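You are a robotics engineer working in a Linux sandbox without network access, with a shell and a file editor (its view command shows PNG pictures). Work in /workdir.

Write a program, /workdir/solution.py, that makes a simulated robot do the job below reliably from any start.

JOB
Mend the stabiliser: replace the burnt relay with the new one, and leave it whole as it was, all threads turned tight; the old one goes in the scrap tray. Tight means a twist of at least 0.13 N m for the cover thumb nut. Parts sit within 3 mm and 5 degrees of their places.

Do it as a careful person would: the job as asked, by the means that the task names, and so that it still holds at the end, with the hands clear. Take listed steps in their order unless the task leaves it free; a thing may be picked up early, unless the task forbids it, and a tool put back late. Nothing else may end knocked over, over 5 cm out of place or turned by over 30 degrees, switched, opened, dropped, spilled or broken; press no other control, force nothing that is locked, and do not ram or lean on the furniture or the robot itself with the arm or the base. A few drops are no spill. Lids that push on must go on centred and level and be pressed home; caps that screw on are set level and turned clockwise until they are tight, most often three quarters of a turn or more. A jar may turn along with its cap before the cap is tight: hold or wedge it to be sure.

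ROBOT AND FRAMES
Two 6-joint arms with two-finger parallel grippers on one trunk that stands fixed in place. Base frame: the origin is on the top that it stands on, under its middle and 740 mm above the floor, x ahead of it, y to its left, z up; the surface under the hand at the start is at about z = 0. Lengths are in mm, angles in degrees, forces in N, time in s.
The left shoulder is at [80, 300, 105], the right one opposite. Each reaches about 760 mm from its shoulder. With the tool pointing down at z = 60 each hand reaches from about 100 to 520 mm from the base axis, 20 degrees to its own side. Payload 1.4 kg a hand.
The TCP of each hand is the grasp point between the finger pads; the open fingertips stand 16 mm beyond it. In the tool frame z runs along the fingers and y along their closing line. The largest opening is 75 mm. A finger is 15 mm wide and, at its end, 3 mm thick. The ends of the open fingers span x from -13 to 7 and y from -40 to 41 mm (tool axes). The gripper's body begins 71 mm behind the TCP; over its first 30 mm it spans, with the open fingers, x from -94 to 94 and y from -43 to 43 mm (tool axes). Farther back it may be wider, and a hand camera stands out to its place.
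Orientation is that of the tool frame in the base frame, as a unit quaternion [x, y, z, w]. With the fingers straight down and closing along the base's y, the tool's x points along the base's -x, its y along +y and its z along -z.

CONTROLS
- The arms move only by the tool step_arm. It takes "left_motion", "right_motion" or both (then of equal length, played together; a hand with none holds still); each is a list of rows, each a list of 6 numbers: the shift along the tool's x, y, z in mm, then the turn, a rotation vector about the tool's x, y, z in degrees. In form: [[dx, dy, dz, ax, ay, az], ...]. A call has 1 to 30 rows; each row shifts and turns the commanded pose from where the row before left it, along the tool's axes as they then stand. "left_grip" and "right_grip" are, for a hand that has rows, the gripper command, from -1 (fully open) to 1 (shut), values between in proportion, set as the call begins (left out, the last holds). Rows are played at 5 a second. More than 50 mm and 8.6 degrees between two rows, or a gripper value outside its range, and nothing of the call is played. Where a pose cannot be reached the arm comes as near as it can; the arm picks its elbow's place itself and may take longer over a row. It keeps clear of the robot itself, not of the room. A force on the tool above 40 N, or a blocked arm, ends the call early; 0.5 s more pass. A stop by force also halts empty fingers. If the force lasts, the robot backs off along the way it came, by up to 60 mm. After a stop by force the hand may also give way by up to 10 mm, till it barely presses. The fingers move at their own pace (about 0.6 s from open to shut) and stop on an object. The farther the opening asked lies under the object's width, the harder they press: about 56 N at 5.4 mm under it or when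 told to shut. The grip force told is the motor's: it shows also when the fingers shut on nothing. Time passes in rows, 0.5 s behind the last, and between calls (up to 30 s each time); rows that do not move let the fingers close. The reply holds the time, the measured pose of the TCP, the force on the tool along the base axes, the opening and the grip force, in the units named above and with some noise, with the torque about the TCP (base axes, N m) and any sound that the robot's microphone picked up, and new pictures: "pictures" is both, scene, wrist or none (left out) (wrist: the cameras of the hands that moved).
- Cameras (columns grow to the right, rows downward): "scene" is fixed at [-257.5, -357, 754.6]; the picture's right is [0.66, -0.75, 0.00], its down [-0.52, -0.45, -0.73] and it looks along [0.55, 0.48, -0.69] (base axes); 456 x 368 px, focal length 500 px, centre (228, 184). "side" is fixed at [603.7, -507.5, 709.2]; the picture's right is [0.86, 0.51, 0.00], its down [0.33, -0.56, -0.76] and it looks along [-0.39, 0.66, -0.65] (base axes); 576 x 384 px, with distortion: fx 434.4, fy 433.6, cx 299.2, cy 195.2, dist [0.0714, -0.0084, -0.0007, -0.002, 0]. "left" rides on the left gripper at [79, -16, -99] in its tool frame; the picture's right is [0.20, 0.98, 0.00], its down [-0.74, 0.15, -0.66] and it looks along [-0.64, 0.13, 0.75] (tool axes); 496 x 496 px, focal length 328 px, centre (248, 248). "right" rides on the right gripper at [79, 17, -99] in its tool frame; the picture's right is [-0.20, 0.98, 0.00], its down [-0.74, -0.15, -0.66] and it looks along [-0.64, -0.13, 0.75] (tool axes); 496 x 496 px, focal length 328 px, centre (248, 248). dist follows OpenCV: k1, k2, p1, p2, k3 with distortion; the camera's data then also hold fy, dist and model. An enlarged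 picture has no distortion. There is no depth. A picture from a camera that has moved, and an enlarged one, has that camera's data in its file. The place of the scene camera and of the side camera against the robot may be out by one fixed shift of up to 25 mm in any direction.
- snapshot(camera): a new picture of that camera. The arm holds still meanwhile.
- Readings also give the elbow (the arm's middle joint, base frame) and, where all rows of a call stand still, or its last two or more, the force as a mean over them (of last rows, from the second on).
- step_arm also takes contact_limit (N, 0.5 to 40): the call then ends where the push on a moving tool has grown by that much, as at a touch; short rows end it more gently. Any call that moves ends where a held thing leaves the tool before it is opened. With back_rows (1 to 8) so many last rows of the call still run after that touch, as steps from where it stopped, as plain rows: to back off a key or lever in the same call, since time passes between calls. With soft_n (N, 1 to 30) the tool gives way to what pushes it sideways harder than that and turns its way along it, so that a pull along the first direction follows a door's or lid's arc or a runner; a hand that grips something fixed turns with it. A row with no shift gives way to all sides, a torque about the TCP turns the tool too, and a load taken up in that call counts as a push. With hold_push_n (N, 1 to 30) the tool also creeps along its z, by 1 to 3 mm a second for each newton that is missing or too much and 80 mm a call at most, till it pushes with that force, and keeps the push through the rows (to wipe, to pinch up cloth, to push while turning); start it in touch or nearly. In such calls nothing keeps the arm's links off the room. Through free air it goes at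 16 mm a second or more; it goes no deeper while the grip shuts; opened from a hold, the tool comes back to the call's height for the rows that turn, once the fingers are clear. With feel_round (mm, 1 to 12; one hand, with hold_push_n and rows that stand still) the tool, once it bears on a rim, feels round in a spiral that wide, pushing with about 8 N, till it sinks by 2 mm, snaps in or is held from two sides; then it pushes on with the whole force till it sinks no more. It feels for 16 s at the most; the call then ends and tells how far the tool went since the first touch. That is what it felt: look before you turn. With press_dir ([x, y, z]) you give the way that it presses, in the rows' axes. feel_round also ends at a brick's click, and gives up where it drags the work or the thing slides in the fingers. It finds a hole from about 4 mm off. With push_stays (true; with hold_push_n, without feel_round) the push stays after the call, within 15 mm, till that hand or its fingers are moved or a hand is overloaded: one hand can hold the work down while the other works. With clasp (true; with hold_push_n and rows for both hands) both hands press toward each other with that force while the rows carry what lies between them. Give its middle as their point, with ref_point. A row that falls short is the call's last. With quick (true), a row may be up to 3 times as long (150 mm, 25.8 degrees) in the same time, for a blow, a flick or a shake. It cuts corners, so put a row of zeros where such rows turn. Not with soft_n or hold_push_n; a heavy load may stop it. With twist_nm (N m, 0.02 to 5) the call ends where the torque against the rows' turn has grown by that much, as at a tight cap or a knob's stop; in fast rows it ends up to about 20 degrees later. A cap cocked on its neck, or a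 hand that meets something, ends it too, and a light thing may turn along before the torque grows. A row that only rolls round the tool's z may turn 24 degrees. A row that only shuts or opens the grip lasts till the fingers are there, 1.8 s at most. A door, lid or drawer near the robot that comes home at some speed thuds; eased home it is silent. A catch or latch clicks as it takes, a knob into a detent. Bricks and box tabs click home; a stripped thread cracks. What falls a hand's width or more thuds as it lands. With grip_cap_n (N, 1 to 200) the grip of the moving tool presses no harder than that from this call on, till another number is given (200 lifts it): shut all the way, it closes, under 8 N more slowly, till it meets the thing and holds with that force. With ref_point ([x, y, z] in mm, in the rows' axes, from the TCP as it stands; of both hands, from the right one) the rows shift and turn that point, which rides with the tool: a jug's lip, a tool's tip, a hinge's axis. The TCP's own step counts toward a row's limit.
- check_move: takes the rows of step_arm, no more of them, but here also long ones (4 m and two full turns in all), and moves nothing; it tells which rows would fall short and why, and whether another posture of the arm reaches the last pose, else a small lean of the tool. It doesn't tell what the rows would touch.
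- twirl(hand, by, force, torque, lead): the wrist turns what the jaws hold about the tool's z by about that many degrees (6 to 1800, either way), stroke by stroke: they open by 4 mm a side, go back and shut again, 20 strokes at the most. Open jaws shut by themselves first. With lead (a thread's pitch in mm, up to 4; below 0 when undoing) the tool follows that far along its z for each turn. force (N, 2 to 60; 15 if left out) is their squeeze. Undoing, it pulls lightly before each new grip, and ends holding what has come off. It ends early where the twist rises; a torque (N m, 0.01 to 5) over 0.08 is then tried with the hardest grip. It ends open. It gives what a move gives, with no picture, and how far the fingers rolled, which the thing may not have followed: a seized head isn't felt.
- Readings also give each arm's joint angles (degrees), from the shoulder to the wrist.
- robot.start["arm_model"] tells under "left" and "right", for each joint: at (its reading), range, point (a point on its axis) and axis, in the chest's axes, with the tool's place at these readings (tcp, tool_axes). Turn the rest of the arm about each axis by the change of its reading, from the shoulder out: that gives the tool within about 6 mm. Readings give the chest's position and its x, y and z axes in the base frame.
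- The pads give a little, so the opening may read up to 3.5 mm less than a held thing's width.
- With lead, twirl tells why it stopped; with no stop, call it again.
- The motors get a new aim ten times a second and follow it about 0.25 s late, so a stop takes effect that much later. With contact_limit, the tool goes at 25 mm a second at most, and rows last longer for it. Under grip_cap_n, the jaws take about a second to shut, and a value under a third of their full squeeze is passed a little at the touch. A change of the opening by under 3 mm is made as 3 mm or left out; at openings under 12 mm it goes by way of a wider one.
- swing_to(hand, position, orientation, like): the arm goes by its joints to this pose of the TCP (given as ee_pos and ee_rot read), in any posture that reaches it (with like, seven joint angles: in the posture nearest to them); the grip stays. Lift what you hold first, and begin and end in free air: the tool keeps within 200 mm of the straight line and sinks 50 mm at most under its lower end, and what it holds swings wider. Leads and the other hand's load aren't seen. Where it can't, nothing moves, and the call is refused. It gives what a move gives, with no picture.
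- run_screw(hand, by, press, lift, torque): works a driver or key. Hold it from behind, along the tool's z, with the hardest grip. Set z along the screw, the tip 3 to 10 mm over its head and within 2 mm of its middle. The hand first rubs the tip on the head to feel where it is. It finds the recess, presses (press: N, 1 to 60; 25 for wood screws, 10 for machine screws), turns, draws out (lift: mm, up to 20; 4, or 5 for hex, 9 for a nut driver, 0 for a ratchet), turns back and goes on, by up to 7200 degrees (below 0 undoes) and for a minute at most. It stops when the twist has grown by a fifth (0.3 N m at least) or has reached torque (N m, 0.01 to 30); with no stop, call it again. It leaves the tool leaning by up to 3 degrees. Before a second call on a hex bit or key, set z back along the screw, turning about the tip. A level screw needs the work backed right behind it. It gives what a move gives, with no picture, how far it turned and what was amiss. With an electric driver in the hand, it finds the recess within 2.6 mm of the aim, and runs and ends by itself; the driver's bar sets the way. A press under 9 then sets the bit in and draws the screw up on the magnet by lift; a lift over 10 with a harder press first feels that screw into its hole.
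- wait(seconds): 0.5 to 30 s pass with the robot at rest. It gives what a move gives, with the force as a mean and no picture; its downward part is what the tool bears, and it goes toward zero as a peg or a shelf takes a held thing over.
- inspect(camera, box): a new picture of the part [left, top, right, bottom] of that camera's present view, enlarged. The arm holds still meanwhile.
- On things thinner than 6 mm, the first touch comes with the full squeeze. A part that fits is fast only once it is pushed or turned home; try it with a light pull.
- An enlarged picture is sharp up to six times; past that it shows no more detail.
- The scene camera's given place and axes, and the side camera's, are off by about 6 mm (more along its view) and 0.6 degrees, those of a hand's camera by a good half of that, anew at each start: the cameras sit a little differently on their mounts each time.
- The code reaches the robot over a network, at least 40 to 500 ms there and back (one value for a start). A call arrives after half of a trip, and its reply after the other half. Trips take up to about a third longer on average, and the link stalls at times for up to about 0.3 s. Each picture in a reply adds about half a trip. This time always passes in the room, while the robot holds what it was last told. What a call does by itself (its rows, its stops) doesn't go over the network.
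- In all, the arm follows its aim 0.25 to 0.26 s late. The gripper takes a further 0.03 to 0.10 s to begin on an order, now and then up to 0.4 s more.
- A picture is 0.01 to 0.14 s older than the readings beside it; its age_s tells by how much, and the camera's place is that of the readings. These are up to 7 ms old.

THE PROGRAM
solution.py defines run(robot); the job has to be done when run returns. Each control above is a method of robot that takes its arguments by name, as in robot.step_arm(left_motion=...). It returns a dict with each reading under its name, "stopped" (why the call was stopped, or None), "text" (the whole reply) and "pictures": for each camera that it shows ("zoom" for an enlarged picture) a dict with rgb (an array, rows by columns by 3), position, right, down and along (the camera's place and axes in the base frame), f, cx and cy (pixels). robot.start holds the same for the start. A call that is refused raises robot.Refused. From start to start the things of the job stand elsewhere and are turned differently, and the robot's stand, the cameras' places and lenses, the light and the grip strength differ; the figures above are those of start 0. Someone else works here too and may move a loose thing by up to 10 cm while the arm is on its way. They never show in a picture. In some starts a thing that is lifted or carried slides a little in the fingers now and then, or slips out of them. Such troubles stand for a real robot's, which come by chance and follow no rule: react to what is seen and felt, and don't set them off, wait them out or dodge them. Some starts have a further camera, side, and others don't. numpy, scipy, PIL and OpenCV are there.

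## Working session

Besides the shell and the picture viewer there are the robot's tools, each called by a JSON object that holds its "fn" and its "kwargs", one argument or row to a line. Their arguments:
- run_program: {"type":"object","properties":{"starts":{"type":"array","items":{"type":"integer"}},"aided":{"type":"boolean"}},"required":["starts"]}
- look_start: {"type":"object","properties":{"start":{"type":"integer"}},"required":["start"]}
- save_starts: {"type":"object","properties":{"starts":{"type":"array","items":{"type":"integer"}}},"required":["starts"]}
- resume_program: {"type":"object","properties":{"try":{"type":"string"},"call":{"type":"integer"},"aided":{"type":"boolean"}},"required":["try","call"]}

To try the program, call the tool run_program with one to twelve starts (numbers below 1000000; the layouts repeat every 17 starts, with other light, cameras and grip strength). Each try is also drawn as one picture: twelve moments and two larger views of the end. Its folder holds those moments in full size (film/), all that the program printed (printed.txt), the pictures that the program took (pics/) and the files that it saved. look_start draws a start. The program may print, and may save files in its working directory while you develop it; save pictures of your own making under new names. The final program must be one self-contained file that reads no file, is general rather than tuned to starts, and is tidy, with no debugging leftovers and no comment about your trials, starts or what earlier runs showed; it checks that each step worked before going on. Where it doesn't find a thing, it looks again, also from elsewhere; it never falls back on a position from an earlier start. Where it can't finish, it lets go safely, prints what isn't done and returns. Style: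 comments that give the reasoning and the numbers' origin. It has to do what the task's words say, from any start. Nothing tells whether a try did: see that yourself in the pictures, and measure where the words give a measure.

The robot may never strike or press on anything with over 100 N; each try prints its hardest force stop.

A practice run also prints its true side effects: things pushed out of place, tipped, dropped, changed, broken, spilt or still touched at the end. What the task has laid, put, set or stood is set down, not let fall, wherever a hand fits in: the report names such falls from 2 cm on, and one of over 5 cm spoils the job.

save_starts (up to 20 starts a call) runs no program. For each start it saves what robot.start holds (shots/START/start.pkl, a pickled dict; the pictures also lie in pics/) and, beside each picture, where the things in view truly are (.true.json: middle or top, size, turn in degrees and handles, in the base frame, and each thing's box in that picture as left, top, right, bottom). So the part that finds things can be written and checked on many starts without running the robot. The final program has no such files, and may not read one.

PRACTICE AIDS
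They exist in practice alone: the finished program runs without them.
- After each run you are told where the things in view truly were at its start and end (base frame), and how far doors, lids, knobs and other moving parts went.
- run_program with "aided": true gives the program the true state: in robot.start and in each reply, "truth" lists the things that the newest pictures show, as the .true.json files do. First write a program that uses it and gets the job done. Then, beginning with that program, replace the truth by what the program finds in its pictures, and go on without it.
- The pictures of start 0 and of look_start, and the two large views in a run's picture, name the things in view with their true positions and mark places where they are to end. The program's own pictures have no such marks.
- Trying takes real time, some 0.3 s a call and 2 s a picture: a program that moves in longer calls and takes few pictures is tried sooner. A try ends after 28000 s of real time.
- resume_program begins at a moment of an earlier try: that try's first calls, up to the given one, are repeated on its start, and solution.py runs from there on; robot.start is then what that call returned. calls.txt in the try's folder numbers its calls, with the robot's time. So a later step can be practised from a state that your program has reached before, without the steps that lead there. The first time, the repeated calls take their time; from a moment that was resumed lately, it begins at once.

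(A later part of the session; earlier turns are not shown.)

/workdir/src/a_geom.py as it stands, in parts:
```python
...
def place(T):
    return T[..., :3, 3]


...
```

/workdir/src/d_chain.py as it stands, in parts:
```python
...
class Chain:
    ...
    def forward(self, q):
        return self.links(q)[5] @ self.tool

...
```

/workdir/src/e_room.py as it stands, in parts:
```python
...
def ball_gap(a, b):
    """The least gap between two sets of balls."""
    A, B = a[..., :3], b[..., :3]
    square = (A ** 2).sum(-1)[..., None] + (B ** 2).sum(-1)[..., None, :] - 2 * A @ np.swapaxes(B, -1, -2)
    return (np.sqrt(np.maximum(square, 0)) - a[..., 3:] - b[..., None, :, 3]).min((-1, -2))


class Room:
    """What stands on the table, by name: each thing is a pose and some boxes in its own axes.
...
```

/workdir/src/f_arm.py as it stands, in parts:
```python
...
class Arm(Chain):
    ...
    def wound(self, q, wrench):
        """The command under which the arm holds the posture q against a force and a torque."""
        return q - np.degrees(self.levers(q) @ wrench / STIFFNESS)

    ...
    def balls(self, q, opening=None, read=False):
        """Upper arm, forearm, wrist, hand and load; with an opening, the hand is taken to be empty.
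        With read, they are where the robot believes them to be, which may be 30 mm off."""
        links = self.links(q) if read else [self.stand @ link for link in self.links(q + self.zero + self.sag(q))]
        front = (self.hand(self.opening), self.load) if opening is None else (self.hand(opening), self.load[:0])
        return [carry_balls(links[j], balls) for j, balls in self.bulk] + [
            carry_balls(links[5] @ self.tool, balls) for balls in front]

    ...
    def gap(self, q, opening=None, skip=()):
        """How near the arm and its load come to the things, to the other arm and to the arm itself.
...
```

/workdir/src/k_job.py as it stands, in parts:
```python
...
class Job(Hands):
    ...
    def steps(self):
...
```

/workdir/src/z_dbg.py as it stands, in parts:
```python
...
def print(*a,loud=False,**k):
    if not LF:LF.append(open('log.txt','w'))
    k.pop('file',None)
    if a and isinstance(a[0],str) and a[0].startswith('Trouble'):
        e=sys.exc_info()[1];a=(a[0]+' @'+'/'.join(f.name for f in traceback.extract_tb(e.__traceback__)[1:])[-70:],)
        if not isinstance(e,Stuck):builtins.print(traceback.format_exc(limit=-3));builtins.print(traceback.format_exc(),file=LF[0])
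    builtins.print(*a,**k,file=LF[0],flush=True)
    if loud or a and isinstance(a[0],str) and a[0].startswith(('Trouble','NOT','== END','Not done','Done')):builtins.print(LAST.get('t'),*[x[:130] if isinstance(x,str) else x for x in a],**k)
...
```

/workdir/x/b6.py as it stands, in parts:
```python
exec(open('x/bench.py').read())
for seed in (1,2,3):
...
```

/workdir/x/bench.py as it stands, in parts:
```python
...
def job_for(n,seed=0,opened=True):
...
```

```bash
cd /workdir && grep -c "would meet" runs/04*/steps.txt | grep -v ':0'; grep -h "would meet" runs/04[01]*/steps.txt | awk '{print $3,$4}' | sort | uniq -c | sort -rn | head -20; python3 - <<'E'
import glob,re,numpy as np,collections
D=collections.defaultdict(list)
for f in glob.glob('runs/041*/log.txt'):
    L=[l for l in open(f) if 'check_hold' in l and l.startswith('   [')]
    for a,b in zip(L[::2],L[1::2]):
        m=[re.search(r'<genexpr> ([a-z ]+) ([\d.]+) (\d+) \[(.*)\]',x) for x in(a,b)]
        D[m[0][1]].append((float(m[0][2]),float(m[1][2]),int(m[0][3]),np.abs(np.array(m[1][4].split(),float)).max(),f[9:16],a[3:10]))
for k,v in D.items():
    q=np.array([x[:4] for x in v]);print(k,len(v),'near',np.percentile(q[:,0],[0,10,50]),'count',np.percentile(q[:,2],[0,10,50]),'far wins',[(x[0],x[1],x[3],x[4],x[5]) for x in v if x[1]>x[0]+.12])
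E
```

```text
runs/040_start52/steps.txt:1
runs/040_start54/steps.txt:39
runs/040_start58/steps.txt:1
runs/040_start63/steps.txt:7
runs/040_start67/steps.txt:32
runs/041_start68/steps.txt:31
runs/041_start70/steps.txt:96
runs/041_start71/steps.txt:33
runs/041_start72/steps.txt:4
    199 pull/bear l
     25 plug/fetch/pick/lower r
      7 plug/fetch/leave/stand_up/insert/move r
      4 plug/fetch/pick/move r
      2 pull/go l
      2 plug/fetch/leave/stand_up/insert/lower r
      1 recover/retreat/lift/move r
      1 recover/empty_hands/put_aside/leave/set_down/lower l
      1 pull/lower l
      1 plug/fetch/pick/go r
      1 plug/fetch/leave/set_down/carry_over/go r
first nut 33 near [0.3  0.73 0.95] count [25. 26. 28.] far wins [(0.34, 0.93, np.float64(1.7), 'start72', '[244] e'), (0.64, 0.91, np.float64(4.3), 'start77', '[1249] '), (0.73, 0.92, np.float64(3.1), 'start77', '[1255] '), (0.3, 0.98, np.float64(2.6), 'start76', '[186] e'), (0.73, 0.92, np.float64(4.4), 'start78', '[331] s')]
second nut 33 near [0.41  0.822 0.91 ] count [26. 26. 28.] far wins [(0.59, 0.96, np.float64(2.9), 'start76', '[960] s'), (0.41, 0.86, np.float64(2.3), 'start69', '[190] e')]
cover 36 near [0.14  0.25  0.945] count [49.  51.5 62. ] far wins [(0.14, 0.96, np.float64(5.4), 'start68', '[649] _'), (0.14, 0.93, np.float64(6.2), 'start74', '[574] e'), (0.17, 0.86, np.float64(3.3), 'start74', '[651] _'), (0.21, 0.78, np.float64(6.2), 'start74', '[654] p'), (0.29, 0.91, np.float64(4.1), 'start79', '[1029] ')]
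burnt relay 22 near [0.49  0.601 0.91 ] count [47. 48. 52.] far wins [(0.49, 0.95, np.float64(4.3), 'start77', '[188] s'), (0.49, 0.99, np.float64(7.8), 'start74', '[583] s'), (0.6, 1.0, np.float64(3.7), 'start74', '[586] s'), (0.76, 0.89, np.float64(1.5), 'start69', '[519] s')]
new relay 65 near [0.09 0.49 0.86] count [50.  68.8 83. ] far wins [(0.09, 0.58, np.float64(13.7), 'start73', '[270] f'), (0.54, 0.72, np.float64(4.1), 'start73', '[273] f'), (0.37, 0.9, np.float64(1.7), 'start73', '[346] p'), (0.38, 0.87, np.float64(12.5), 'start74', '[629] /'), (0.61, 0.8, np.float64(4.9), 'start78', '[294] /'), (0.46, 0.6, np.float64(8.6), 'start75', '[1098] '), (0.64, 0.93, np.float64(4.3), 'start71', '[235] /')]
```

```bash
cd /workdir && for s in 040_start54 041_start68 041_start70 041_start71; do echo $s; grep "  pull " runs/$s/log.txt; grep "would meet" runs/$s/steps.txt | grep pull/bear | sed 's/| .* joints allow[^/]*//' | sed -n '1p;$p' | cut -c1-420;  grep "pull/bear r" runs/$s/steps.txt | sed -n '1p;$p' | cut -c1-120; done; grep -h "  pull " runs/04[01]*/log.txt | sort | cut -c1-90
```

```text
040_start54
  pull right b10 [-0.  -0.9 33.9] [-46.3 -36.4  54. ] 60.0 20
329 481.0 pull/bear l n3 p[179.6, -32.7, 53.7] f[0.7, 1.6, 13.1] o0.0 q[ 93  31   0  98  56 148  15] 
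376 521.1 pull/bear l n3 p[179.4, -32.5, 53.5] f[-1.0, -0.2, 14.6] o0.0 q[ 93  32   0  98  56 148  15] 
332 483.8 pull/bear r n3 p[243.1, -44.3, 98.7] f[1.8, 0.9, -5.4] o34.3 q[ 55  12   0  97  65  82 -33] | right joints all
377 522.3 pull/bear r n3 p[274.5, -6.9, 174.9] f[1.3, 1.6, 0.0] o34.3 q[ 55   3   0  92  57  84 -33] | right joints allo
041_start68
  pull right b0 [-0. -0. 34.] [-44.3 -47.3  54. ] 61.0 19
381 629.8 pull/bear l n3 p[186.1, -43.7, 55.1] f[1.6, 1.9, 14.2] o0.0 q[ 92  35   0  93  59 150  13] 
418 666.3 pull/bear l n3 p[186.9, -43.3, 55.2] f[-0.2, -1.5, 14.3] o0.0 q[ 92  35   0  93  58 150  13] 
384 633.0 pull/bear r n3 p[232.0, -26.3, 99.7] f[0.9, 1.6, -3.3] o34.3 q[ 61  17   0  90  70  90 -25] | right joints all
419 667.6 pull/bear r n3 p[251.0, -8.6, 160.7] f[-2.3, -0.9, -2.1] o34.3 q[ 61   9   0  87  66  92 -26] | right joints a
041_start70
  pull right b0 [-0. -0. 34.] [-51.5 -50.9  54. ] 57.0 16
  pull right b20 [-1.7  0.  33.7] [ 12.2  41.7 111.4] 45.0 18
  pull right b20 [-0.  -1.7 33.7] [-40.4  -2.8  54. ] 56.0 15
  pull right b30 [-2.5  0.  33.3] [  7.1  35.1 111.4] 36.0 19
  pull right b30 [-2.5  0.  33.3] [  5.4  38.6 111.4] 46.0 16
344 548.8 pull/bear l n3 p[175.7, -144.5, 55.1] f[0.9, 2.2, 3.9] o0.0 q[ 93  35   0  91  28 143 -15] 
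462 651.4 pull/bear l n3 p[180.7, -142.2, 63.9] f[-0.1, 0.8, 4.7] o0.0 q[ 93  35   0  91  28 146 -16] 
348 552.6 pull/bear r n3 p[236.3, -129.3, 102.5] f[-0.9, -0.1, -5.3] o34.2 q[ 50  -1   0 110  68  88 -38] | right joints
463 652.6 pull/bear r n3 p[240.9, -126.0, 122.5] f[0.2, 1.8, -34.8] o34.2 q[ 50  -3   0 107  70  90 -39] | right joints 
041_start71
  pull right b10 [-0.  -0.9 33.9] [-44.2 -39.1  54. ] 59.0 20
313 597.3 pull/bear l n3 p[180.8, -36.3, 53.9] f[0.1, 0.5, 17.2] o0.0 q[ 92  30   0  98  54 146  15] 
354 646.2 pull/bear l n3 p[180.9, -36.2, 53.7] f[-0.7, -0.7, 17.0] o0.0 q[ 92  31   0  98  54 147  15] 
315 599.9 pull/bear r n3 p[242.9, -44.1, 98.2] f[-1.2, -1.5, -6.5] o34.2 q[ 55  12   0  96  66  82 -33] | right joints a
355 647.7 pull/bear r n3 p[250.4, -36.1, 163.3] f[0.3, 0.6, -3.8] o34.2 q[ 54   5   0  90  69  82 -33] | right joints al
  pull left b20 [-1.7  0.  33.7] [-46.2  17.5  54. ] 49.0 23
  pull left b20 [-1.7  0.  33.7] [-48.2   3.4  54. ] 51.0 23
  pull right b0 [ 0. -0. 34.] [  4.3  14.1 111.4] 46.0 23
  pull right b0 [ 0. -0. 34.] [  8.6  22.4 111.4] 47.0 24
  pull right b0 [-0. -0. 34.] [-44.3 -47.3  54. ] 61.0 19
  pull right b0 [-0. -0. 34.] [-48.6 -48.   54. ] 62.0 19
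  pull right b0 [-0. -0. 34.] [-51.3 -20.8  54. ] 61.0 16
  pull right b0 [-0. -0. 34.] [-51.5 -50.9  54. ] 57.0 16
  pull right b10 [-0.  -0.9 33.9] [-44.2 -39.1  54. ] 59.0 20
  pull right b10 [-0.  -0.9 33.9] [-46.1 -48.7  54. ] 62.0 19
  pull right b10 [-0.  -0.9 33.9] [-46.2 -44.8  54. ] 59.0 15
  pull right b10 [-0.  -0.9 33.9] [-46.3 -36.4  54. ] 60.0 20
  pull right b10 [-0.  -0.9 33.9] [-47.1 -13.4  54. ] 52.0 17
  pull right b10 [-0.  -0.9 33.9] [-48.6 -43.4  54. ] 58.0 16
  pull right b10 [-0.  -0.9 33.9] [-48.9 -52.1  54. ] 57.0 15
  pull right b10 [-0.9  0.  33.9] [  2.9  29.8 111.4] 39.0 24
  pull right b20 [-0.  -1.7 33.7] [  6.8  17.5 111.4] 58.0 20
  pull right b20 [-0.  -1.7 33.7] [-40.4  -2.8  54. ] 56.0 15
  pull right b20 [-0.  -1.7 33.7] [-40.6  10.1  54. ] 52.0 23
  pull right b20 [-0.  -1.7 33.7] [-41.6 -45.3  54. ] 59.0 20
  pull right b20 [-0.  -1.7 33.7] [-49.8  -5.2  54. ] 51.0 22
  pull right b20 [-0.  -1.7 33.7] [-50.4 -51.9  54. ] 63.0 15
  pull right b20 [-1.7  0.  33.7] [  2.8  20.1 111.4] 45.0 20
  pull right b20 [-1.7  0.  33.7] [  8.6  31.5 111.4] 46.0 22
  pull right b20 [-1.7  0.  33.7] [ 12.2  41.7 111.4] 45.0 18
  pull right b20 [-1.7  0.  33.7] [ 13.8  18.8 111.4] 59.0 24
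  pull right b30 [-2.5  0.  33.3] [  5.4  38.6 111.4] 46.0 16
  pull right b30 [-2.5  0.  33.3] [  7.1  35.1 111.4] 36.0 19
  pull right b30 [-2.5  0.  33.3] [  8.4  17.5 111.4] 48.0 17
```

```bash
cd /workdir && cat > x/b7.py <<'E'
exec(open('x/bench.py').read())
import re,os
j,t=job_for(0);l,r=j.arms
def parse(line):
    g=lambda k:np.array(re.search(k+r'\[(.*?)\]',line)[1].replace(',',' ').split(),float)
    return g(' p'),g(' f'),g(' q')[[0,1,3,4,5,6]]
for d in sorted(glob.glob('runs/04[01]*')):
    L=[x for x in open(d+'/steps.txt') if ' pull/bear ' in x]
    if not L:continue
    side=L[0].split()[3];H=[x for x in L if x.split()[3]==side];P=[x for x in L if x.split()[3]!=side]
    if not P:continue
    bad=[x for x in H if 'would meet' in x];x=bad[0] if bad else max(H[:8],key=lambda x:parse(x)[1][2])
    h,o=(l,r) if side=='l' else (r,l)
    p,f,q=parse(x);o.q=parse(P[0])[2];o.opening=34
    w=h.wound(q,np.r_[0,0,f[2]+3,0,0,0]);B=h.balls(w,0,True);O=o.balls(o.q,34,True)
    body=Room();body.things={k:j.room.things[k] for k in('foot','mast')}
    print(d[5:],'BAD' if bad else 'ok ',side,f[2],w.round(),'body',[round(float(body.gap(b,('table',)))) for b in B[:4]],'other',[round(float(ball_gap(b,np.vstack(O)))) for b in B[1:4]],'self',round(float(ball_gap(B[3],B[1]))))
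print(l.low,l.high)
E
python3 -c "exec(open('x/b7.py').read())"; grep "would meet" runs/041_start70/steps.txt | head -1 | cut -c130-600
```

```text
040_start51 ok  l 19.1 [ 26.   6. 130.  29.  51.  23.] body [228, 281, 275, 156] other [114, 109, 61] self 29
040_start52 ok  l 22.8 [ 22.   1. 133.  42.  54.  -0.] body [232, 287, 273, 189] other [90, 102, 61] self 30
040_start54 BAD l 13.1 [ 93.  35. 100.  51. 136.  18.] body [112, 35, 6, -11] other [107, 82, 68] self 27
040_start55 ok  l 22.3 [ 89.   9. 137.  24. 120. -21.] body [206, 44, -8, -10] other [92, 96, 78] self 32
040_start56 ok  l 19.5 [ 91.   3. 142.  20. 120. -16.] body [213, 50, -7, -18] other [104, 99, 72] self 32
040_start58 ok  l 17.3 [ 92.  45.  92.  40. 133. -15.] body [82, 38, 43, 28] other [88, 74, 67] self 28
040_start60 ok  l 21.0 [ 28.   5. 126.  41.  65.  24.] body [228, 284, 269, 152] other [96, 92, 69] self 33
040_start62 ok  l 15.1 [ 91.  37. 100.  28. 128. -22.] body [107, 41, 36, 38] other [84, 73, 59] self 30
040_start63 ok  r 23.2 [ 90.  31. 107.  45. 122.  16.] body [131, 44, -2, -7] other [61, 80, 76] self 31
040_start65 ok  l 18.6 [ 93.  40.  98.  49. 130.  15.] body [94, 33, 17, -15] other [96, 95, 82] self 29
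040_start67 ok  l 18.0 [42. 29. 98. 46. 60. 31.] body [206, 270, 278, 151] other [105, 97, 64] self 32
041_start68 BAD l 14.2 [ 92.  39.  95.  53. 136.  17.] body [99, 43, 22, -12] other [81, 66, 62] self 27
041_start69 ok  l 23.3 [ 26.  -2. 129.  49.  64.   9.] body [231, 281, 263, 171] other [92, 108, 56] self 33
041_start70 BAD l 3.9 [ 93.  37.  92.  29. 138. -14.] body [103, 45, 61, 27] other [94, 36, 47] self 26
041_start71 BAD l 17.2 [ 92.  35. 101.  48. 131.  19.] body [114, 39, 8, -16] other [100, 80, 69] self 29
041_start72 ok  l 17.8 [ 91.  37. 101.  48. 134.  21.] body [109, 41, 12, -10] other [93, 83, 69] self 27
041_start73 ok  l 19.3 [ 29.   1. 130.  40.  65.  48.] body [229, 276, 257, 130] other [106, 98, 68] self 33
041_start74 ok  l 15.9 [ 92.  31. 109.  29. 126. -38.] body [126, 29, 4, 19] other [101, 98, 68] self 30
041_start75 ok  l 13.7 [ 92.  35. 108.  16. 132. -38.] body [113, 16, 20, 35] other [97, 95, 62] self 28
041_start76 ok  l 23.1 [ 35.   6. 121.  51.  70.  27.] body [225, 273, 246, 130] other [120, 117, 66] self 34
041_start77 ok  r 23.5 [ 88.  32. 101.  49. 121.  22.] body [130, 64, 19, -16] other [58, 58, 70] self 32
041_start78 ok  l 20.9 [ 23. -12. 141.  44.  65.  39.] body [235, 273, 251, 130] other [99, 113, 58] self 33
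041_start79 ok  l 14.8 [ 92.  34. 111.  16. 127. -47.] body [115, 9, 10, 24] other [90, 101, 64] self 30
[-148.  -88.    2.  -88.    2. -118.] [173. 118. 175.  88. 178. 118.]
proached as far as the arm can: row 1 (row 1: the arm would meet the robot's body; short by 42.0 mm and 8.0 degrees) / left joints allow a turn about the tool's z of: [0.0, -130.0]
```

```bash
cd /workdir && python3 - <<'E'
s=open('x/b7.py').read()
s=s.replace("w=h.wound(q,np.r_[0,0,f[2]+3,0,0,0])","F=float(re.search(r' (\\d+)\\n',[x for x in open(d+'/log.txt') if x.startswith('  pull ')][0])[1]);F=min(F,f[2]+8) if bad else f[2];w=h.wound(q,np.r_[0,0,F,0,0,0])")
s=s.replace("side,f[2],w.round(),","side,F,w.round(),place(h.forward(w)).round(),'near',B[3][np.argmin([body.gap(b[None],('table',)) for b in B[3]])].round(),")
open('x/b7.py','w').write(s)
E
python3 -c "exec(open('x/b7.py').read())" | grep -v '\[ *[234][0-9]\. '; grep "would meet" runs/04[01]*/steps.txt | grep pull/bear | sed 's/\(runs[^:]*\):.*short by/\1/' | cut -c1-60 | awk '!s[$1]++'
```

```text
040_start55 ok  l 22.3 [ 89.   8. 137.  24. 122. -22.] [166.  55. -10.] near [65.  2. 38. 24.] body [207, 45, -8, -6] other [92, 94, 72] self 31
040_start56 ok  l 19.5 [ 91.   3. 142.  19. 122. -16.] [154.  54.  -8.] near [56.  5. 50. 24.] body [214, 51, -7, -15] other [104, 97, 68] self 31
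040_start58 ok  l 17.3 [ 92.  44.  92.  40. 135. -15.] [173. -93. -22.] near [ 92. -32.  56.  15.] body [84, 40, 48, 31] other [88, 68, 62] self 27
040_start62 ok  l 15.1 [ 91.  36. 100.  27. 130. -23.] [ 173. -106.  -12.] near [105. -29.  63.  15.] body [110, 43, 39, 44] other [85, 66, 53] self 29
040_start63 ok  r 23.2 [ 90.  30. 106.  46. 124.  15.] [143.  15. -19.] near [65. 35. 32. 24.] body [133, 46, -1, -4] other [63, 77, 70] self 31
040_start65 ok  l 18.6 [ 93.  39.  97.  50. 132.  14.] [145. -39. -25.] near [52. 37. 39. 25.] body [96, 34, 17, -12] other [97, 92, 78] self 28
041_start68 BAD l 19.0 [ 92.  39.  95.  52. 135.  17.] [156. -42. -15.] near [56. 31. 41. 25.] body [98, 43, 22, -14] other [82, 67, 65] self 27
041_start70 BAD l 11.9 [ 93.  39.  93.  30. 134. -13.] [ 161. -129.    2.] near [ 94. -20.  50.  25.] body [98, 42, 55, 22] other [93, 43, 57] self 27
041_start72 ok  l 17.8 [ 91.  36. 100.  49. 137.  21.] [165. -33. -12.] near [58. 39. 34. 25.] body [111, 43, 12, -8] other [94, 80, 66] self 27
041_start74 ok  l 15.9 [ 92.  30. 108.  28. 128. -39.] [171. -76.  -1.] near [ 72. -87.  87.  42.] body [129, 31, 6, 23] other [101, 93, 61] self 30
041_start75 ok  l 13.7 [ 92.  34. 108.  15. 134. -39.] [ 182. -110.   -4.] near [  75. -109.   74.   42.] body [116, 22, 24, 41] other [97, 88, 58] self 27
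041_start77 ok  r 23.5 [ 88.  31. 100.  50. 123.  21.] [148.  30. -10.] near [ 50. -38.  57.  25.] body [132, 65, 21, -11] other [60, 56, 64] self 31
041_start79 ok  l 14.8 [ 92.  33. 110.  15. 129. -48.] [ 177. -103.  -14.] near [ 72. -99.  67.  42.] body [118, 16, 14, 30] other [90, 94, 57] self 29
[-148.  -88.    2.  -88.    2. -118.] [173. 118. 175.  88. 178. 118.]
runs/040_start54/steps.txt 14.0 mm and 3.0 degrees) / left j
runs/041_start68/steps.txt 21.0 mm and 4.0 degrees) / left j
runs/041_start70/steps.txt 42.0 mm and 8.0 degrees) / left j
runs/041_start71/steps.txt 13.0 mm and 3.0 degrees) / left j
```

```bash
cd /workdir; wc -l src/*.py; cat src/k_job.py
```

```text
    94 src/a_geom.py
   267 src/b_vision.py
   192 src/c_shapes.py
    69 src/d_chain.py
   101 src/e_room.py
   441 src/f_arm.py
   331 src/g_eyes.py
   246 src/h_hands.py
   359 src/k_job.py
   137 src/z_dbg.py
  2237 total


# ----------------------------------------------------------------- the job

class Job(Hands):
    """Each step can be begun again after retreat(), whatever came of the attempt before."""

    # -- the thumb nuts

    def nut_rolls(self, arm, name):
        """The widest range through which this hand can roll while it stands upright on the nut."""
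        rolls, centre = np.arange(-116, 117, 4.0), place(self.home(name)) + 20 * EZ
        q = arm.nearest(arm.facing(centre, 0, rolls))
        T = arm.true_pose(q)
        free = (arm.gap(q, GRIPS[name][1], ("cover", "chassis", *NUTS, "arms")) > 8) & (abs(q[:, 5]) < arm.high[5] - 5)
        runs, n = ndimage.label(free & (between(T[:, :3, 2], -EZ) < 4) & (norm(place(T) - centre, axis=1) < 1.5))
        best = max((rolls[runs == k + 1] for k in range(n)), key=len, default=[0])
        return best[0], best[-1]

    def nut_toll(self, arm, name):
        low, high = self.nut_rolls(arm, name)
        return (224 - high + low + 0.2 * norm(place(self.home(name)) - arm.base)) / 40 if high - low > 60 else np.inf

    def stroke(self, arm, name, centre, start, end, squeeze=200, **options):
        """Takes the nut anew with the hand rolled to start, and turns it to end. While the nut
        is held the hand isn't steered by its readings, which would bend the stud's way."""
        arm.roll(start, GRIPS[name][1])
        arm.move(arm.facing(centre, 0, start), tol=1.2, tries=2)
        stopped = arm.roll(end, 0, grip_cap_n=squeeze, **options)
        if abs(arm.opening - GRIPS[name][0]) > 3:
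            arm.rest(2, grip=GRIPS[name][1])
            self.confirm(arm, "cover")
            self.fitted.discard(name)
            raise Lost(name, "isn't on its stud")
        return stopped

    def undo(self, name):
        """The thread has a pitch of 1 mm and is about six turns long."""
        if name not in self.fitted:
            return self.clear_away(name)
        arm = min(self.arms, key=lambda arm: self.nut_toll(arm, name))
        if not np.isfinite(self.nut_toll(arm, name)):
            raise Stuck(f"no hand can turn the {name}")
        low, high = self.nut_rolls(arm, name)
        roll, centre = np.clip(0, low, high), place(self.home(name)) + 20 * EZ
        self.spare_a_place()
        self.park(self.other(arm))
        arm.go(arm.nearest(arm.facing(centre + 28 * EZ, 0, roll)), grip=GRIPS[name][1])
        for height in (22, 0):
            centre = carry(self.confirm(arm, "cover", 2, 1), STUDS[NUTS.index(name)] + (COVER_TOP + 20) * EZ)
            arm.move(arm.facing(centre + height * EZ, 0, roll), tries=2)
        for turns in np.arange(0, 9, (high - low) / 360):
            self.stroke(arm, name, centre + min(turns, 6) * EZ, high, low)
            if turns > 4.5:
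                # A nut that is still on its thread holds the hand back from a pull of 14 mm.
                before = arm.T
                arm.lean(14 * EZ)
                if arm.T[2, 3] > before[2, 3] + 4:
                    self.fitted.discard(name)
                    self.hold(arm, name, tool_pose(20 * EZ, 0))
                    self.lift(arm, 16)
                    return self.put_aside(arm)
                arm.lean(-14 * EZ)
        raise Stuck(f"the {name} doesn't come off")

    def clear_away(self, name):
        """Sets a thing on the table if it has fallen on something else."""
        if middle(name, self.room[name])[2] > size(name) + 10:
            self.put_aside(self.fetch(name, lambda arm, grasps: np.zeros(len(grasps))))

    def screw_on(self, name):
        if name in self.fitted:
            self.undo(name)
        arm = self.fetch(name, lambda arm, grasps: np.full(len(grasps), self.nut_toll(arm, name)))
        low, high = self.nut_rolls(arm, name)
        seat = pose(STUDS[NUTS.index(name)] + COVER_TOP * EZ)
        held = arm.facing(place(self.home(name)), 0, np.clip(-40, low, high)) @ inv(arm.grasp)
        goal = self.insert(arm, "cover", seat @ spin(z=heading((inv(self.room["cover"]) @ held)[:3, 0])))
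        self.fitted.add(name)
        self.let_go(arm)
        centre, turns, friction = place(goal) + 20 * EZ, 0.0, []
        arm.move(arm.facing(centre + 5 * EZ, 0, arm.rolled()), tries=2)
        while True:
            if turns > 9:
                raise Stuck(f"the {name} doesn't take its thread")
            # A grip of 30 N slips at 0.1 to 0.3 N m, which spares the thread if the stop comes late.
            stopped = self.stroke(arm, name, centre + max(4 - turns, 0) * EZ, low, high, 30, twist_nm=0.12)
            turns += max(arm.rolled() - low, 60) / 360
            if not stopped:
                friction.append(arm.torque[2])
            elif turns > 3 and self.tighten(arm, name, centre, np.clip(-60, low, high), np.median(friction)):
                break
        arm.rest(2, grip=GRIPS[name][1])
        self.lift(arm, 30)
        seat = self.confirm(arm, "cover") @ seat
        fit = self.fit(self.close_up(arm, name, seat, 3), name, seat, [0.5, 0.5, 3, 1, 1, 0])
        if fit.merit > 0.5 and fit.T[2, 3] > seat[2, 3] + 2:
            raise Stuck(f"the {name} is tight before it is down")

    def tighten(self, arm, name, centre, roll, friction):
        """Twists by 0.21 N m more than the free nut took, which is 1.6 times what is asked. The
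        steps get so short that the wrist's spring can't overshoot that by much."""
        self.stroke(arm, name, centre, roll, roll)
        for _ in range(25):
            missing = friction + 0.21 - arm.torque[2]
            if missing < 0:
                return True
            arm.lean((0, 0, 0), -np.clip(1 + missing / 0.07, 0, 4) * EZ)
        return False

    # -- the cover

    def cover_toll(self, arm, grasps):
        """The cover catches on the studs unless it stays level all the way up."""
        home = self.home("cover")
        level = arm.solve(shift(z=HEIGHTS["cover"][0]) @ home @ grasps)[1] > 3
        cost = self.costs(arm, "cover", home[None], grasps)[0] + (between(grasps[:, :3, 2], -EZ) / 45) ** 2
        return np.where(level, cost, np.inf)

    def cover_rests(self, arm, grasps):
        """Places on the table, and what speaks against taking the cover off to each in each grasp."""
        places, cramped = self.rests("cover", 50)
        return places, self.costs(arm, "cover", places, grasps) + cramped[:, None] + self.cover_toll(arm, grasps)

    def spare_a_place(self):
        (places, left), (_, right) = (self.cover_rests(arm, GRASPS["cover"][0]) for arm in self.arms)
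        if len(places):
            self.spared = place(places[np.minimum(left, right).min(1).argmin()]) * [1, 1, 0]

    def take_cover_off(self):
        """Where it fell on something, it is also moved to a free place."""
        T = self.room["cover"]
        if T[2, 2] < 0.999 or self.room.gap(carry_balls(T, balls_of([COVER_BOX], 25)), ("cover", "table")) < 0:
            self.put_aside(self.fetch("cover", lambda *hand: self.cover_rests(*hand)[1].min(0, initial=np.inf)))

    def look_inside(self):
        """Closed, the stabiliser looks the same from both sides; now it shows which is which.
        The new relay's key has to face as the burnt one's does."""
        camera, guesses = self.study("chassis"), self.room["chassis"] @ spin(z=np.array([0, 180]))
        view = self.close_up(camera, "chassis", guesses[0], 3)
        same, turned = (self.fit(view, "chassis", T, [2, 2, 0, 0, 0, 1]).merit for T in guesses)
        if turned > same + 0.04:
            self.places.update({name: spin(z=180) @ self.places[name] for name in ("cover", *NUTS)})
            self.put("chassis", guesses[1])
        self.read_key("burnt relay")
        quarters = np.round(heading((inv(self.room["chassis"]) @ self.room["burnt relay"])[:3, 0]) / 90)
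        self.places["new relay"] = self.places["burnt relay"] = SEAT @ spin(z=90 * quarters)

    def put_cover_on(self):
        self.take_cover_off()
        # The hand's camera won't see past the cover, so it has its look at the chassis first.
        self.study("chassis", self.next_move("cover", self.cover_toll)[0])
        arm = self.fetch("cover", self.cover_toll)
        goal = self.insert(arm, "chassis", self.places["cover"])
        self.fitted.add("cover")
        arm.lower(goal @ arm.grasp, -4, 5, 3)
        self.let_go(arm)
        self.lift(arm)
        self.study("cover", arm)

    # -- the relays

    def tray_costs(self, arm, grasps):
        """Poses that leave the burnt relay lying in the middle of the tray's floor, and what speaks
        against each in each grasp."""
        ways, falls = layings("burnt relay")
        T = self.room["tray"] @ shift(z=4) @ spin(z=np.arange(0, 360, 15)[:, None]) @ stances("burnt relay")[0] @ ways
        T = T.reshape(-1, 4, 4)
        return T, self.costs(arm, "burnt relay", T, grasps) + np.tile(falls, 24)[:, None] / 8

    def tray_pose(self, arm):
        poses, cost = self.tray_costs(arm, arm.grasp[None])
        if not np.isfinite(cost.min()):
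            raise Stuck(f"the {arm.side} hand doesn't reach into the tray")
        return poses[cost.argmin()]

    def hold_down_pose(self, arm, leap):
        """Where the shut fingers can press on the transformer or on the bare strip before it, clear
        of the other arm's postures, so that the stabiliser stands the hardest pull. By itself it tips
        over its far end at 2.7 N m and over its back at 1.9 N m."""
        low = np.array([(2, 0, CORE_BOX[1][2], -70, 0, -110), (-52, -65, CHASSIS_BOX[1][2], -70, 0, -110)] * 4000)
        x, y, z, yaw, tilt, roll = (low + rng.uniform(0, 1, low.shape) * [12, 50, 0, 140, 65, 220]).T
        y[1::2] += rng.uniform(0, 50, 4000)
        tip = carry(self.room["chassis"], vector(x, y, z + 8))
        T = tool_pose(tip, heading(tip - arm.base) + yaw, tilt, roll) @ shift(z=-16)
        q = arm.solve(T)[0]
        force = np.minimum(0.85 * arm.strength(q), 24)
        stands = np.minimum((2700 + force * (96 - y)) / (96 - SOCKET[1]), (1900 + force * (64 - x)) / (64 - SOCKET[0]))
        cost = arm.cost(T, 0) + np.maximum(36 - stands, 0) / 3 + (tilt / 60) ** 2
        order = np.argsort(cost)[:np.isfinite(cost).sum()]
        for free in np.array_split(order, 20):
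            for read in (False, True):
                others = np.concatenate(self.other(arm).balls(leap, 40, read), -2).reshape(-1, 4)
                free = free[ball_gap(np.concatenate(arm.balls(q[free], 0, read), -2), others) > 22] if len(free) else free
            if len(free):
                return cost[free[0]], T[free[0]], force[free[0]]
        return np.inf, None, None

    def socket_toll(self, arm, grasps):
        """A relay is pulled and pushed only in a deep grasp from near its top, by a strong arm."""
        seat, slant = self.home("new relay"), between(grasps[:, :3, 2], -EZ)
        firm = (slant < 42) & (norm(place(grasps) - 33 * EZ, axis=1) < 4.5)
        firm &= arm.solve(shift(z=HEIGHTS["new relay"][0] + 15) @ seat @ grasps)[1] > 0
        name = "burnt relay" if "burnt relay" in self.fitted else "new relay"
        weak = (36 - arm.strength(arm.solve(seat @ grasps)[0])) / 2
        return np.where(firm, self.costs(arm, name, seat[None], grasps)[0] + (slant / 35) ** 2 + weak, np.inf)

    def plan_pull(self):
        """The arm that pulls, its grasp, and the pose and force with which the other holds down."""
        seat, grasps, plans = self.home("burnt relay"), GRASPS["burnt relay"][0], []
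        for arm in self.arms:
            cost = self.socket_toll(arm, grasps)
            for g in np.argsort(cost)[:min(5, np.isfinite(cost).sum())]:
                # When the relay comes free, the arm springs up to its command.
                q = arm.solve(seat @ grasps[g])[0]
                leap = np.linspace(q, arm.wound(q, [0, 0, -arm.strength(q), 0, 0, 0]), 4)
                more, *press = self.hold_down_pose(self.other(arm), leap)
                more += min(self.tray_costs(arm, grasps[g, None])[1].min(), 12) / 2
                more += 3 * (arm.slack(leap[-1]) < 0) + 10 * (arm.gap(leap, 40, ("burnt relay", "arms")).min() < 2)
                plans.append((cost[g] + more, arm, grasps[g], *press))
        cost, *plan = min(plans, key=lambda plan: plan[0], default=(np.inf,))
        if not np.isfinite(cost):
            raise Stuck("no hand reaches the burnt relay")
        return plan

    def pull(self):
        """The socket holds the relay with more than the 18 N that tip the stabiliser, so one hand
        holds that down while the other pulls."""
        if "burnt relay" not in self.fitted:
            return
        arm, grasp, press, force = self.plan_pull()
        helper = self.other(arm)
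        self.pick(arm, "burnt relay", grasp)
        helper.go(helper.nearest(shift(z=25) @ press), grip=0)
        helper.move(shift(z=5) @ press, tries=2)
        helper.lower(press, -15, 3, 5)
        start = arm.T
        for n in range(24):
            for _ in range(4):
                if helper.force[2] < force - 2.5:
                    helper.bear(force)
            # The pull grows slowly, so that the leap is no larger than it has to be. At the most
            # that the arm may pull, it rocks the plug as well.
            arm.bear(-36, 7 if arm.force[2] > -10 else 2.5, 0.5 * bearing(90 * n) * (n > 14))
            risen = arm.T[2, 3] - start[2, 3]
            if risen > 14 and arm.force[2] > -10:
                break
            if risen > 20 or n == 23:
                raise Stuck("the burnt relay doesn't come out")
        self.fitted.discard("burnt relay")
        helper.ease()
        self.lift(helper, 30)
        arm.move(shift(z=max(risen, HEIGHTS["burnt relay"][0])) @ start, tries=1)
        self.park_both(helper)

    def scrap(self):
        arm = max(self.arms, key=lambda arm: bool(arm.held))
        if not arm.held or self.tray_costs(arm, arm.grasp[None])[1].min() > 15:
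            self.empty_hands()
            arm = self.fetch("burnt relay", lambda *hand: self.tray_costs(*hand)[1].min(0))
        self.carry_over(arm, self.tray_pose(arm), 60)
        self.confirm(arm, "tray", 5, 5)
        self.set_down(arm, self.tray_pose(arm))
        self.check_tray(arm)

    def check_tray(self, first=None):
        """The burnt relay is dark where the tray is bright red, and covers a fifth of it."""
        tray = self.room["tray"]
        camera = self.visit(place(tray) + 30 * EZ, (170, 260), (60, 88), skip=("burnt relay",), first=first) or self.cameras[0]
        points = carry(self.confirm(camera, "tray", 5, 5), vector(*grid(range(-40, 41, 3), range(-50, 51, 3)), 21))
        view = self.close_up(camera, "tray", tray, 5)
        uv = view.project(points)
        red = view.colour(uv[view.shows(uv)])[:, 0]
        if (red < 0.5 * np.percentile(red, 75)).mean() < 0.1:
            raise Lost("burnt relay", "isn't in the tray")

    def plug(self):
        name = "new relay"
        if name in self.fitted:
            arm = min(self.arms, key=lambda arm: self.socket_toll(arm, GRASPS[name][0]).min())
            self.pick(arm, name, GRASPS[name][0][self.socket_toll(arm, GRASPS[name][0]).argmin()])
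            goal = self.confirm(arm, "chassis") @ self.places[name]
        else:
            self.examine(name)
            arm = self.fetch(name, self.socket_toll)
            goal = self.insert(arm, "chassis", self.places[name])
            self.fitted.add(name)
        arm.sounds.clear()
        for _ in range(14):
            if arm.bear(44, 4) or "snap" in arm.sounds:
                break
        arm.ease()
        height = (arm.T @ inv(arm.grasp))[2, 3] - goal[2, 3]
        self.let_go(arm)
        self.lift(arm)
        if "snap" not in arm.sounds and height > 1.2:
            raise Stuck("the new relay doesn't snap home")
        self.confirm(arm, name, 1, 1)

    # -- the whole

    def steps(self):
        return [("survey the table", self.survey), ("find the parts", self.find_parts),
                *((f"undo the {nut}", lambda nut=nut: self.undo(nut)) for nut in NUTS),
                ("take the cover off", self.take_cover_off), ("look inside", self.look_inside),
                ("pull the burnt relay", self.pull), ("put it in the scrap tray", self.scrap),
                ("plug the new relay in", self.plug), ("put the cover on", self.put_cover_on),
                *((f"tighten the {nut}", lambda nut=nut: self.screw_on(nut)) for nut in NUTS),
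                ("clear the hands", self.retreat)]

    def recover(self):
        for arm in self.arms:
            arm.mishaps = np.vstack([arm.mishaps, arm.q])
        self.retreat()
        for name in sorted(self.lost):
            sought = self.outside() if name in ("chassis", *self.fitted) else name
            self.find(sought)
            self.study(sought)
            if name in NUTS and "cover" in self.fitted and norm(place(inv(self.home(name)) @ self.room[name])[:2]) < 4:
                self.fitted.add(name)
            self.lost.remove(name)
        # The burnt relay can go on to the tray; anything else is taken anew.
        if "burnt relay" in self.room:
            self.empty_hands()

    def attempt(self, step, tries=6):
        """Whether the step could be done. Whatever stops it, the hands draw back, look for what
        is lost and begin anew."""
        for k in range(tries):
            try:
                if k:
                    self.recover()
                step()
                return True
            except Exception as trouble:
                print(f"Trouble: {trouble}.")
                if isinstance(trouble, Lost) and self.surveyed:
                    self.lost.add(trouble.name)
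        return False

    def give_up(self):
        """Sets down what the hands hold; where they find no place for it, on what is under them."""
        self.lost.clear()
        if not self.attempt(lambda: (self.retreat(), self.empty_hands(), self.retreat()), 2):
            for arm in self.arms:
                if arm.held:
                    self.attempt(lambda: (arm.lower(shift(z=-400) @ arm.T, 0, 4, 400), self.let_go(arm)), 1)
            self.attempt(self.retreat, 1)


def run(robot):
    job = Job(robot)
    steps = job.steps()
    for k, (_, step) in enumerate(steps):
        if not job.attempt(step):
            job.give_up()
            print("Not done:", ", ".join(words for words, _ in steps[k:]) + ".")
            return
    print("Done.")
```

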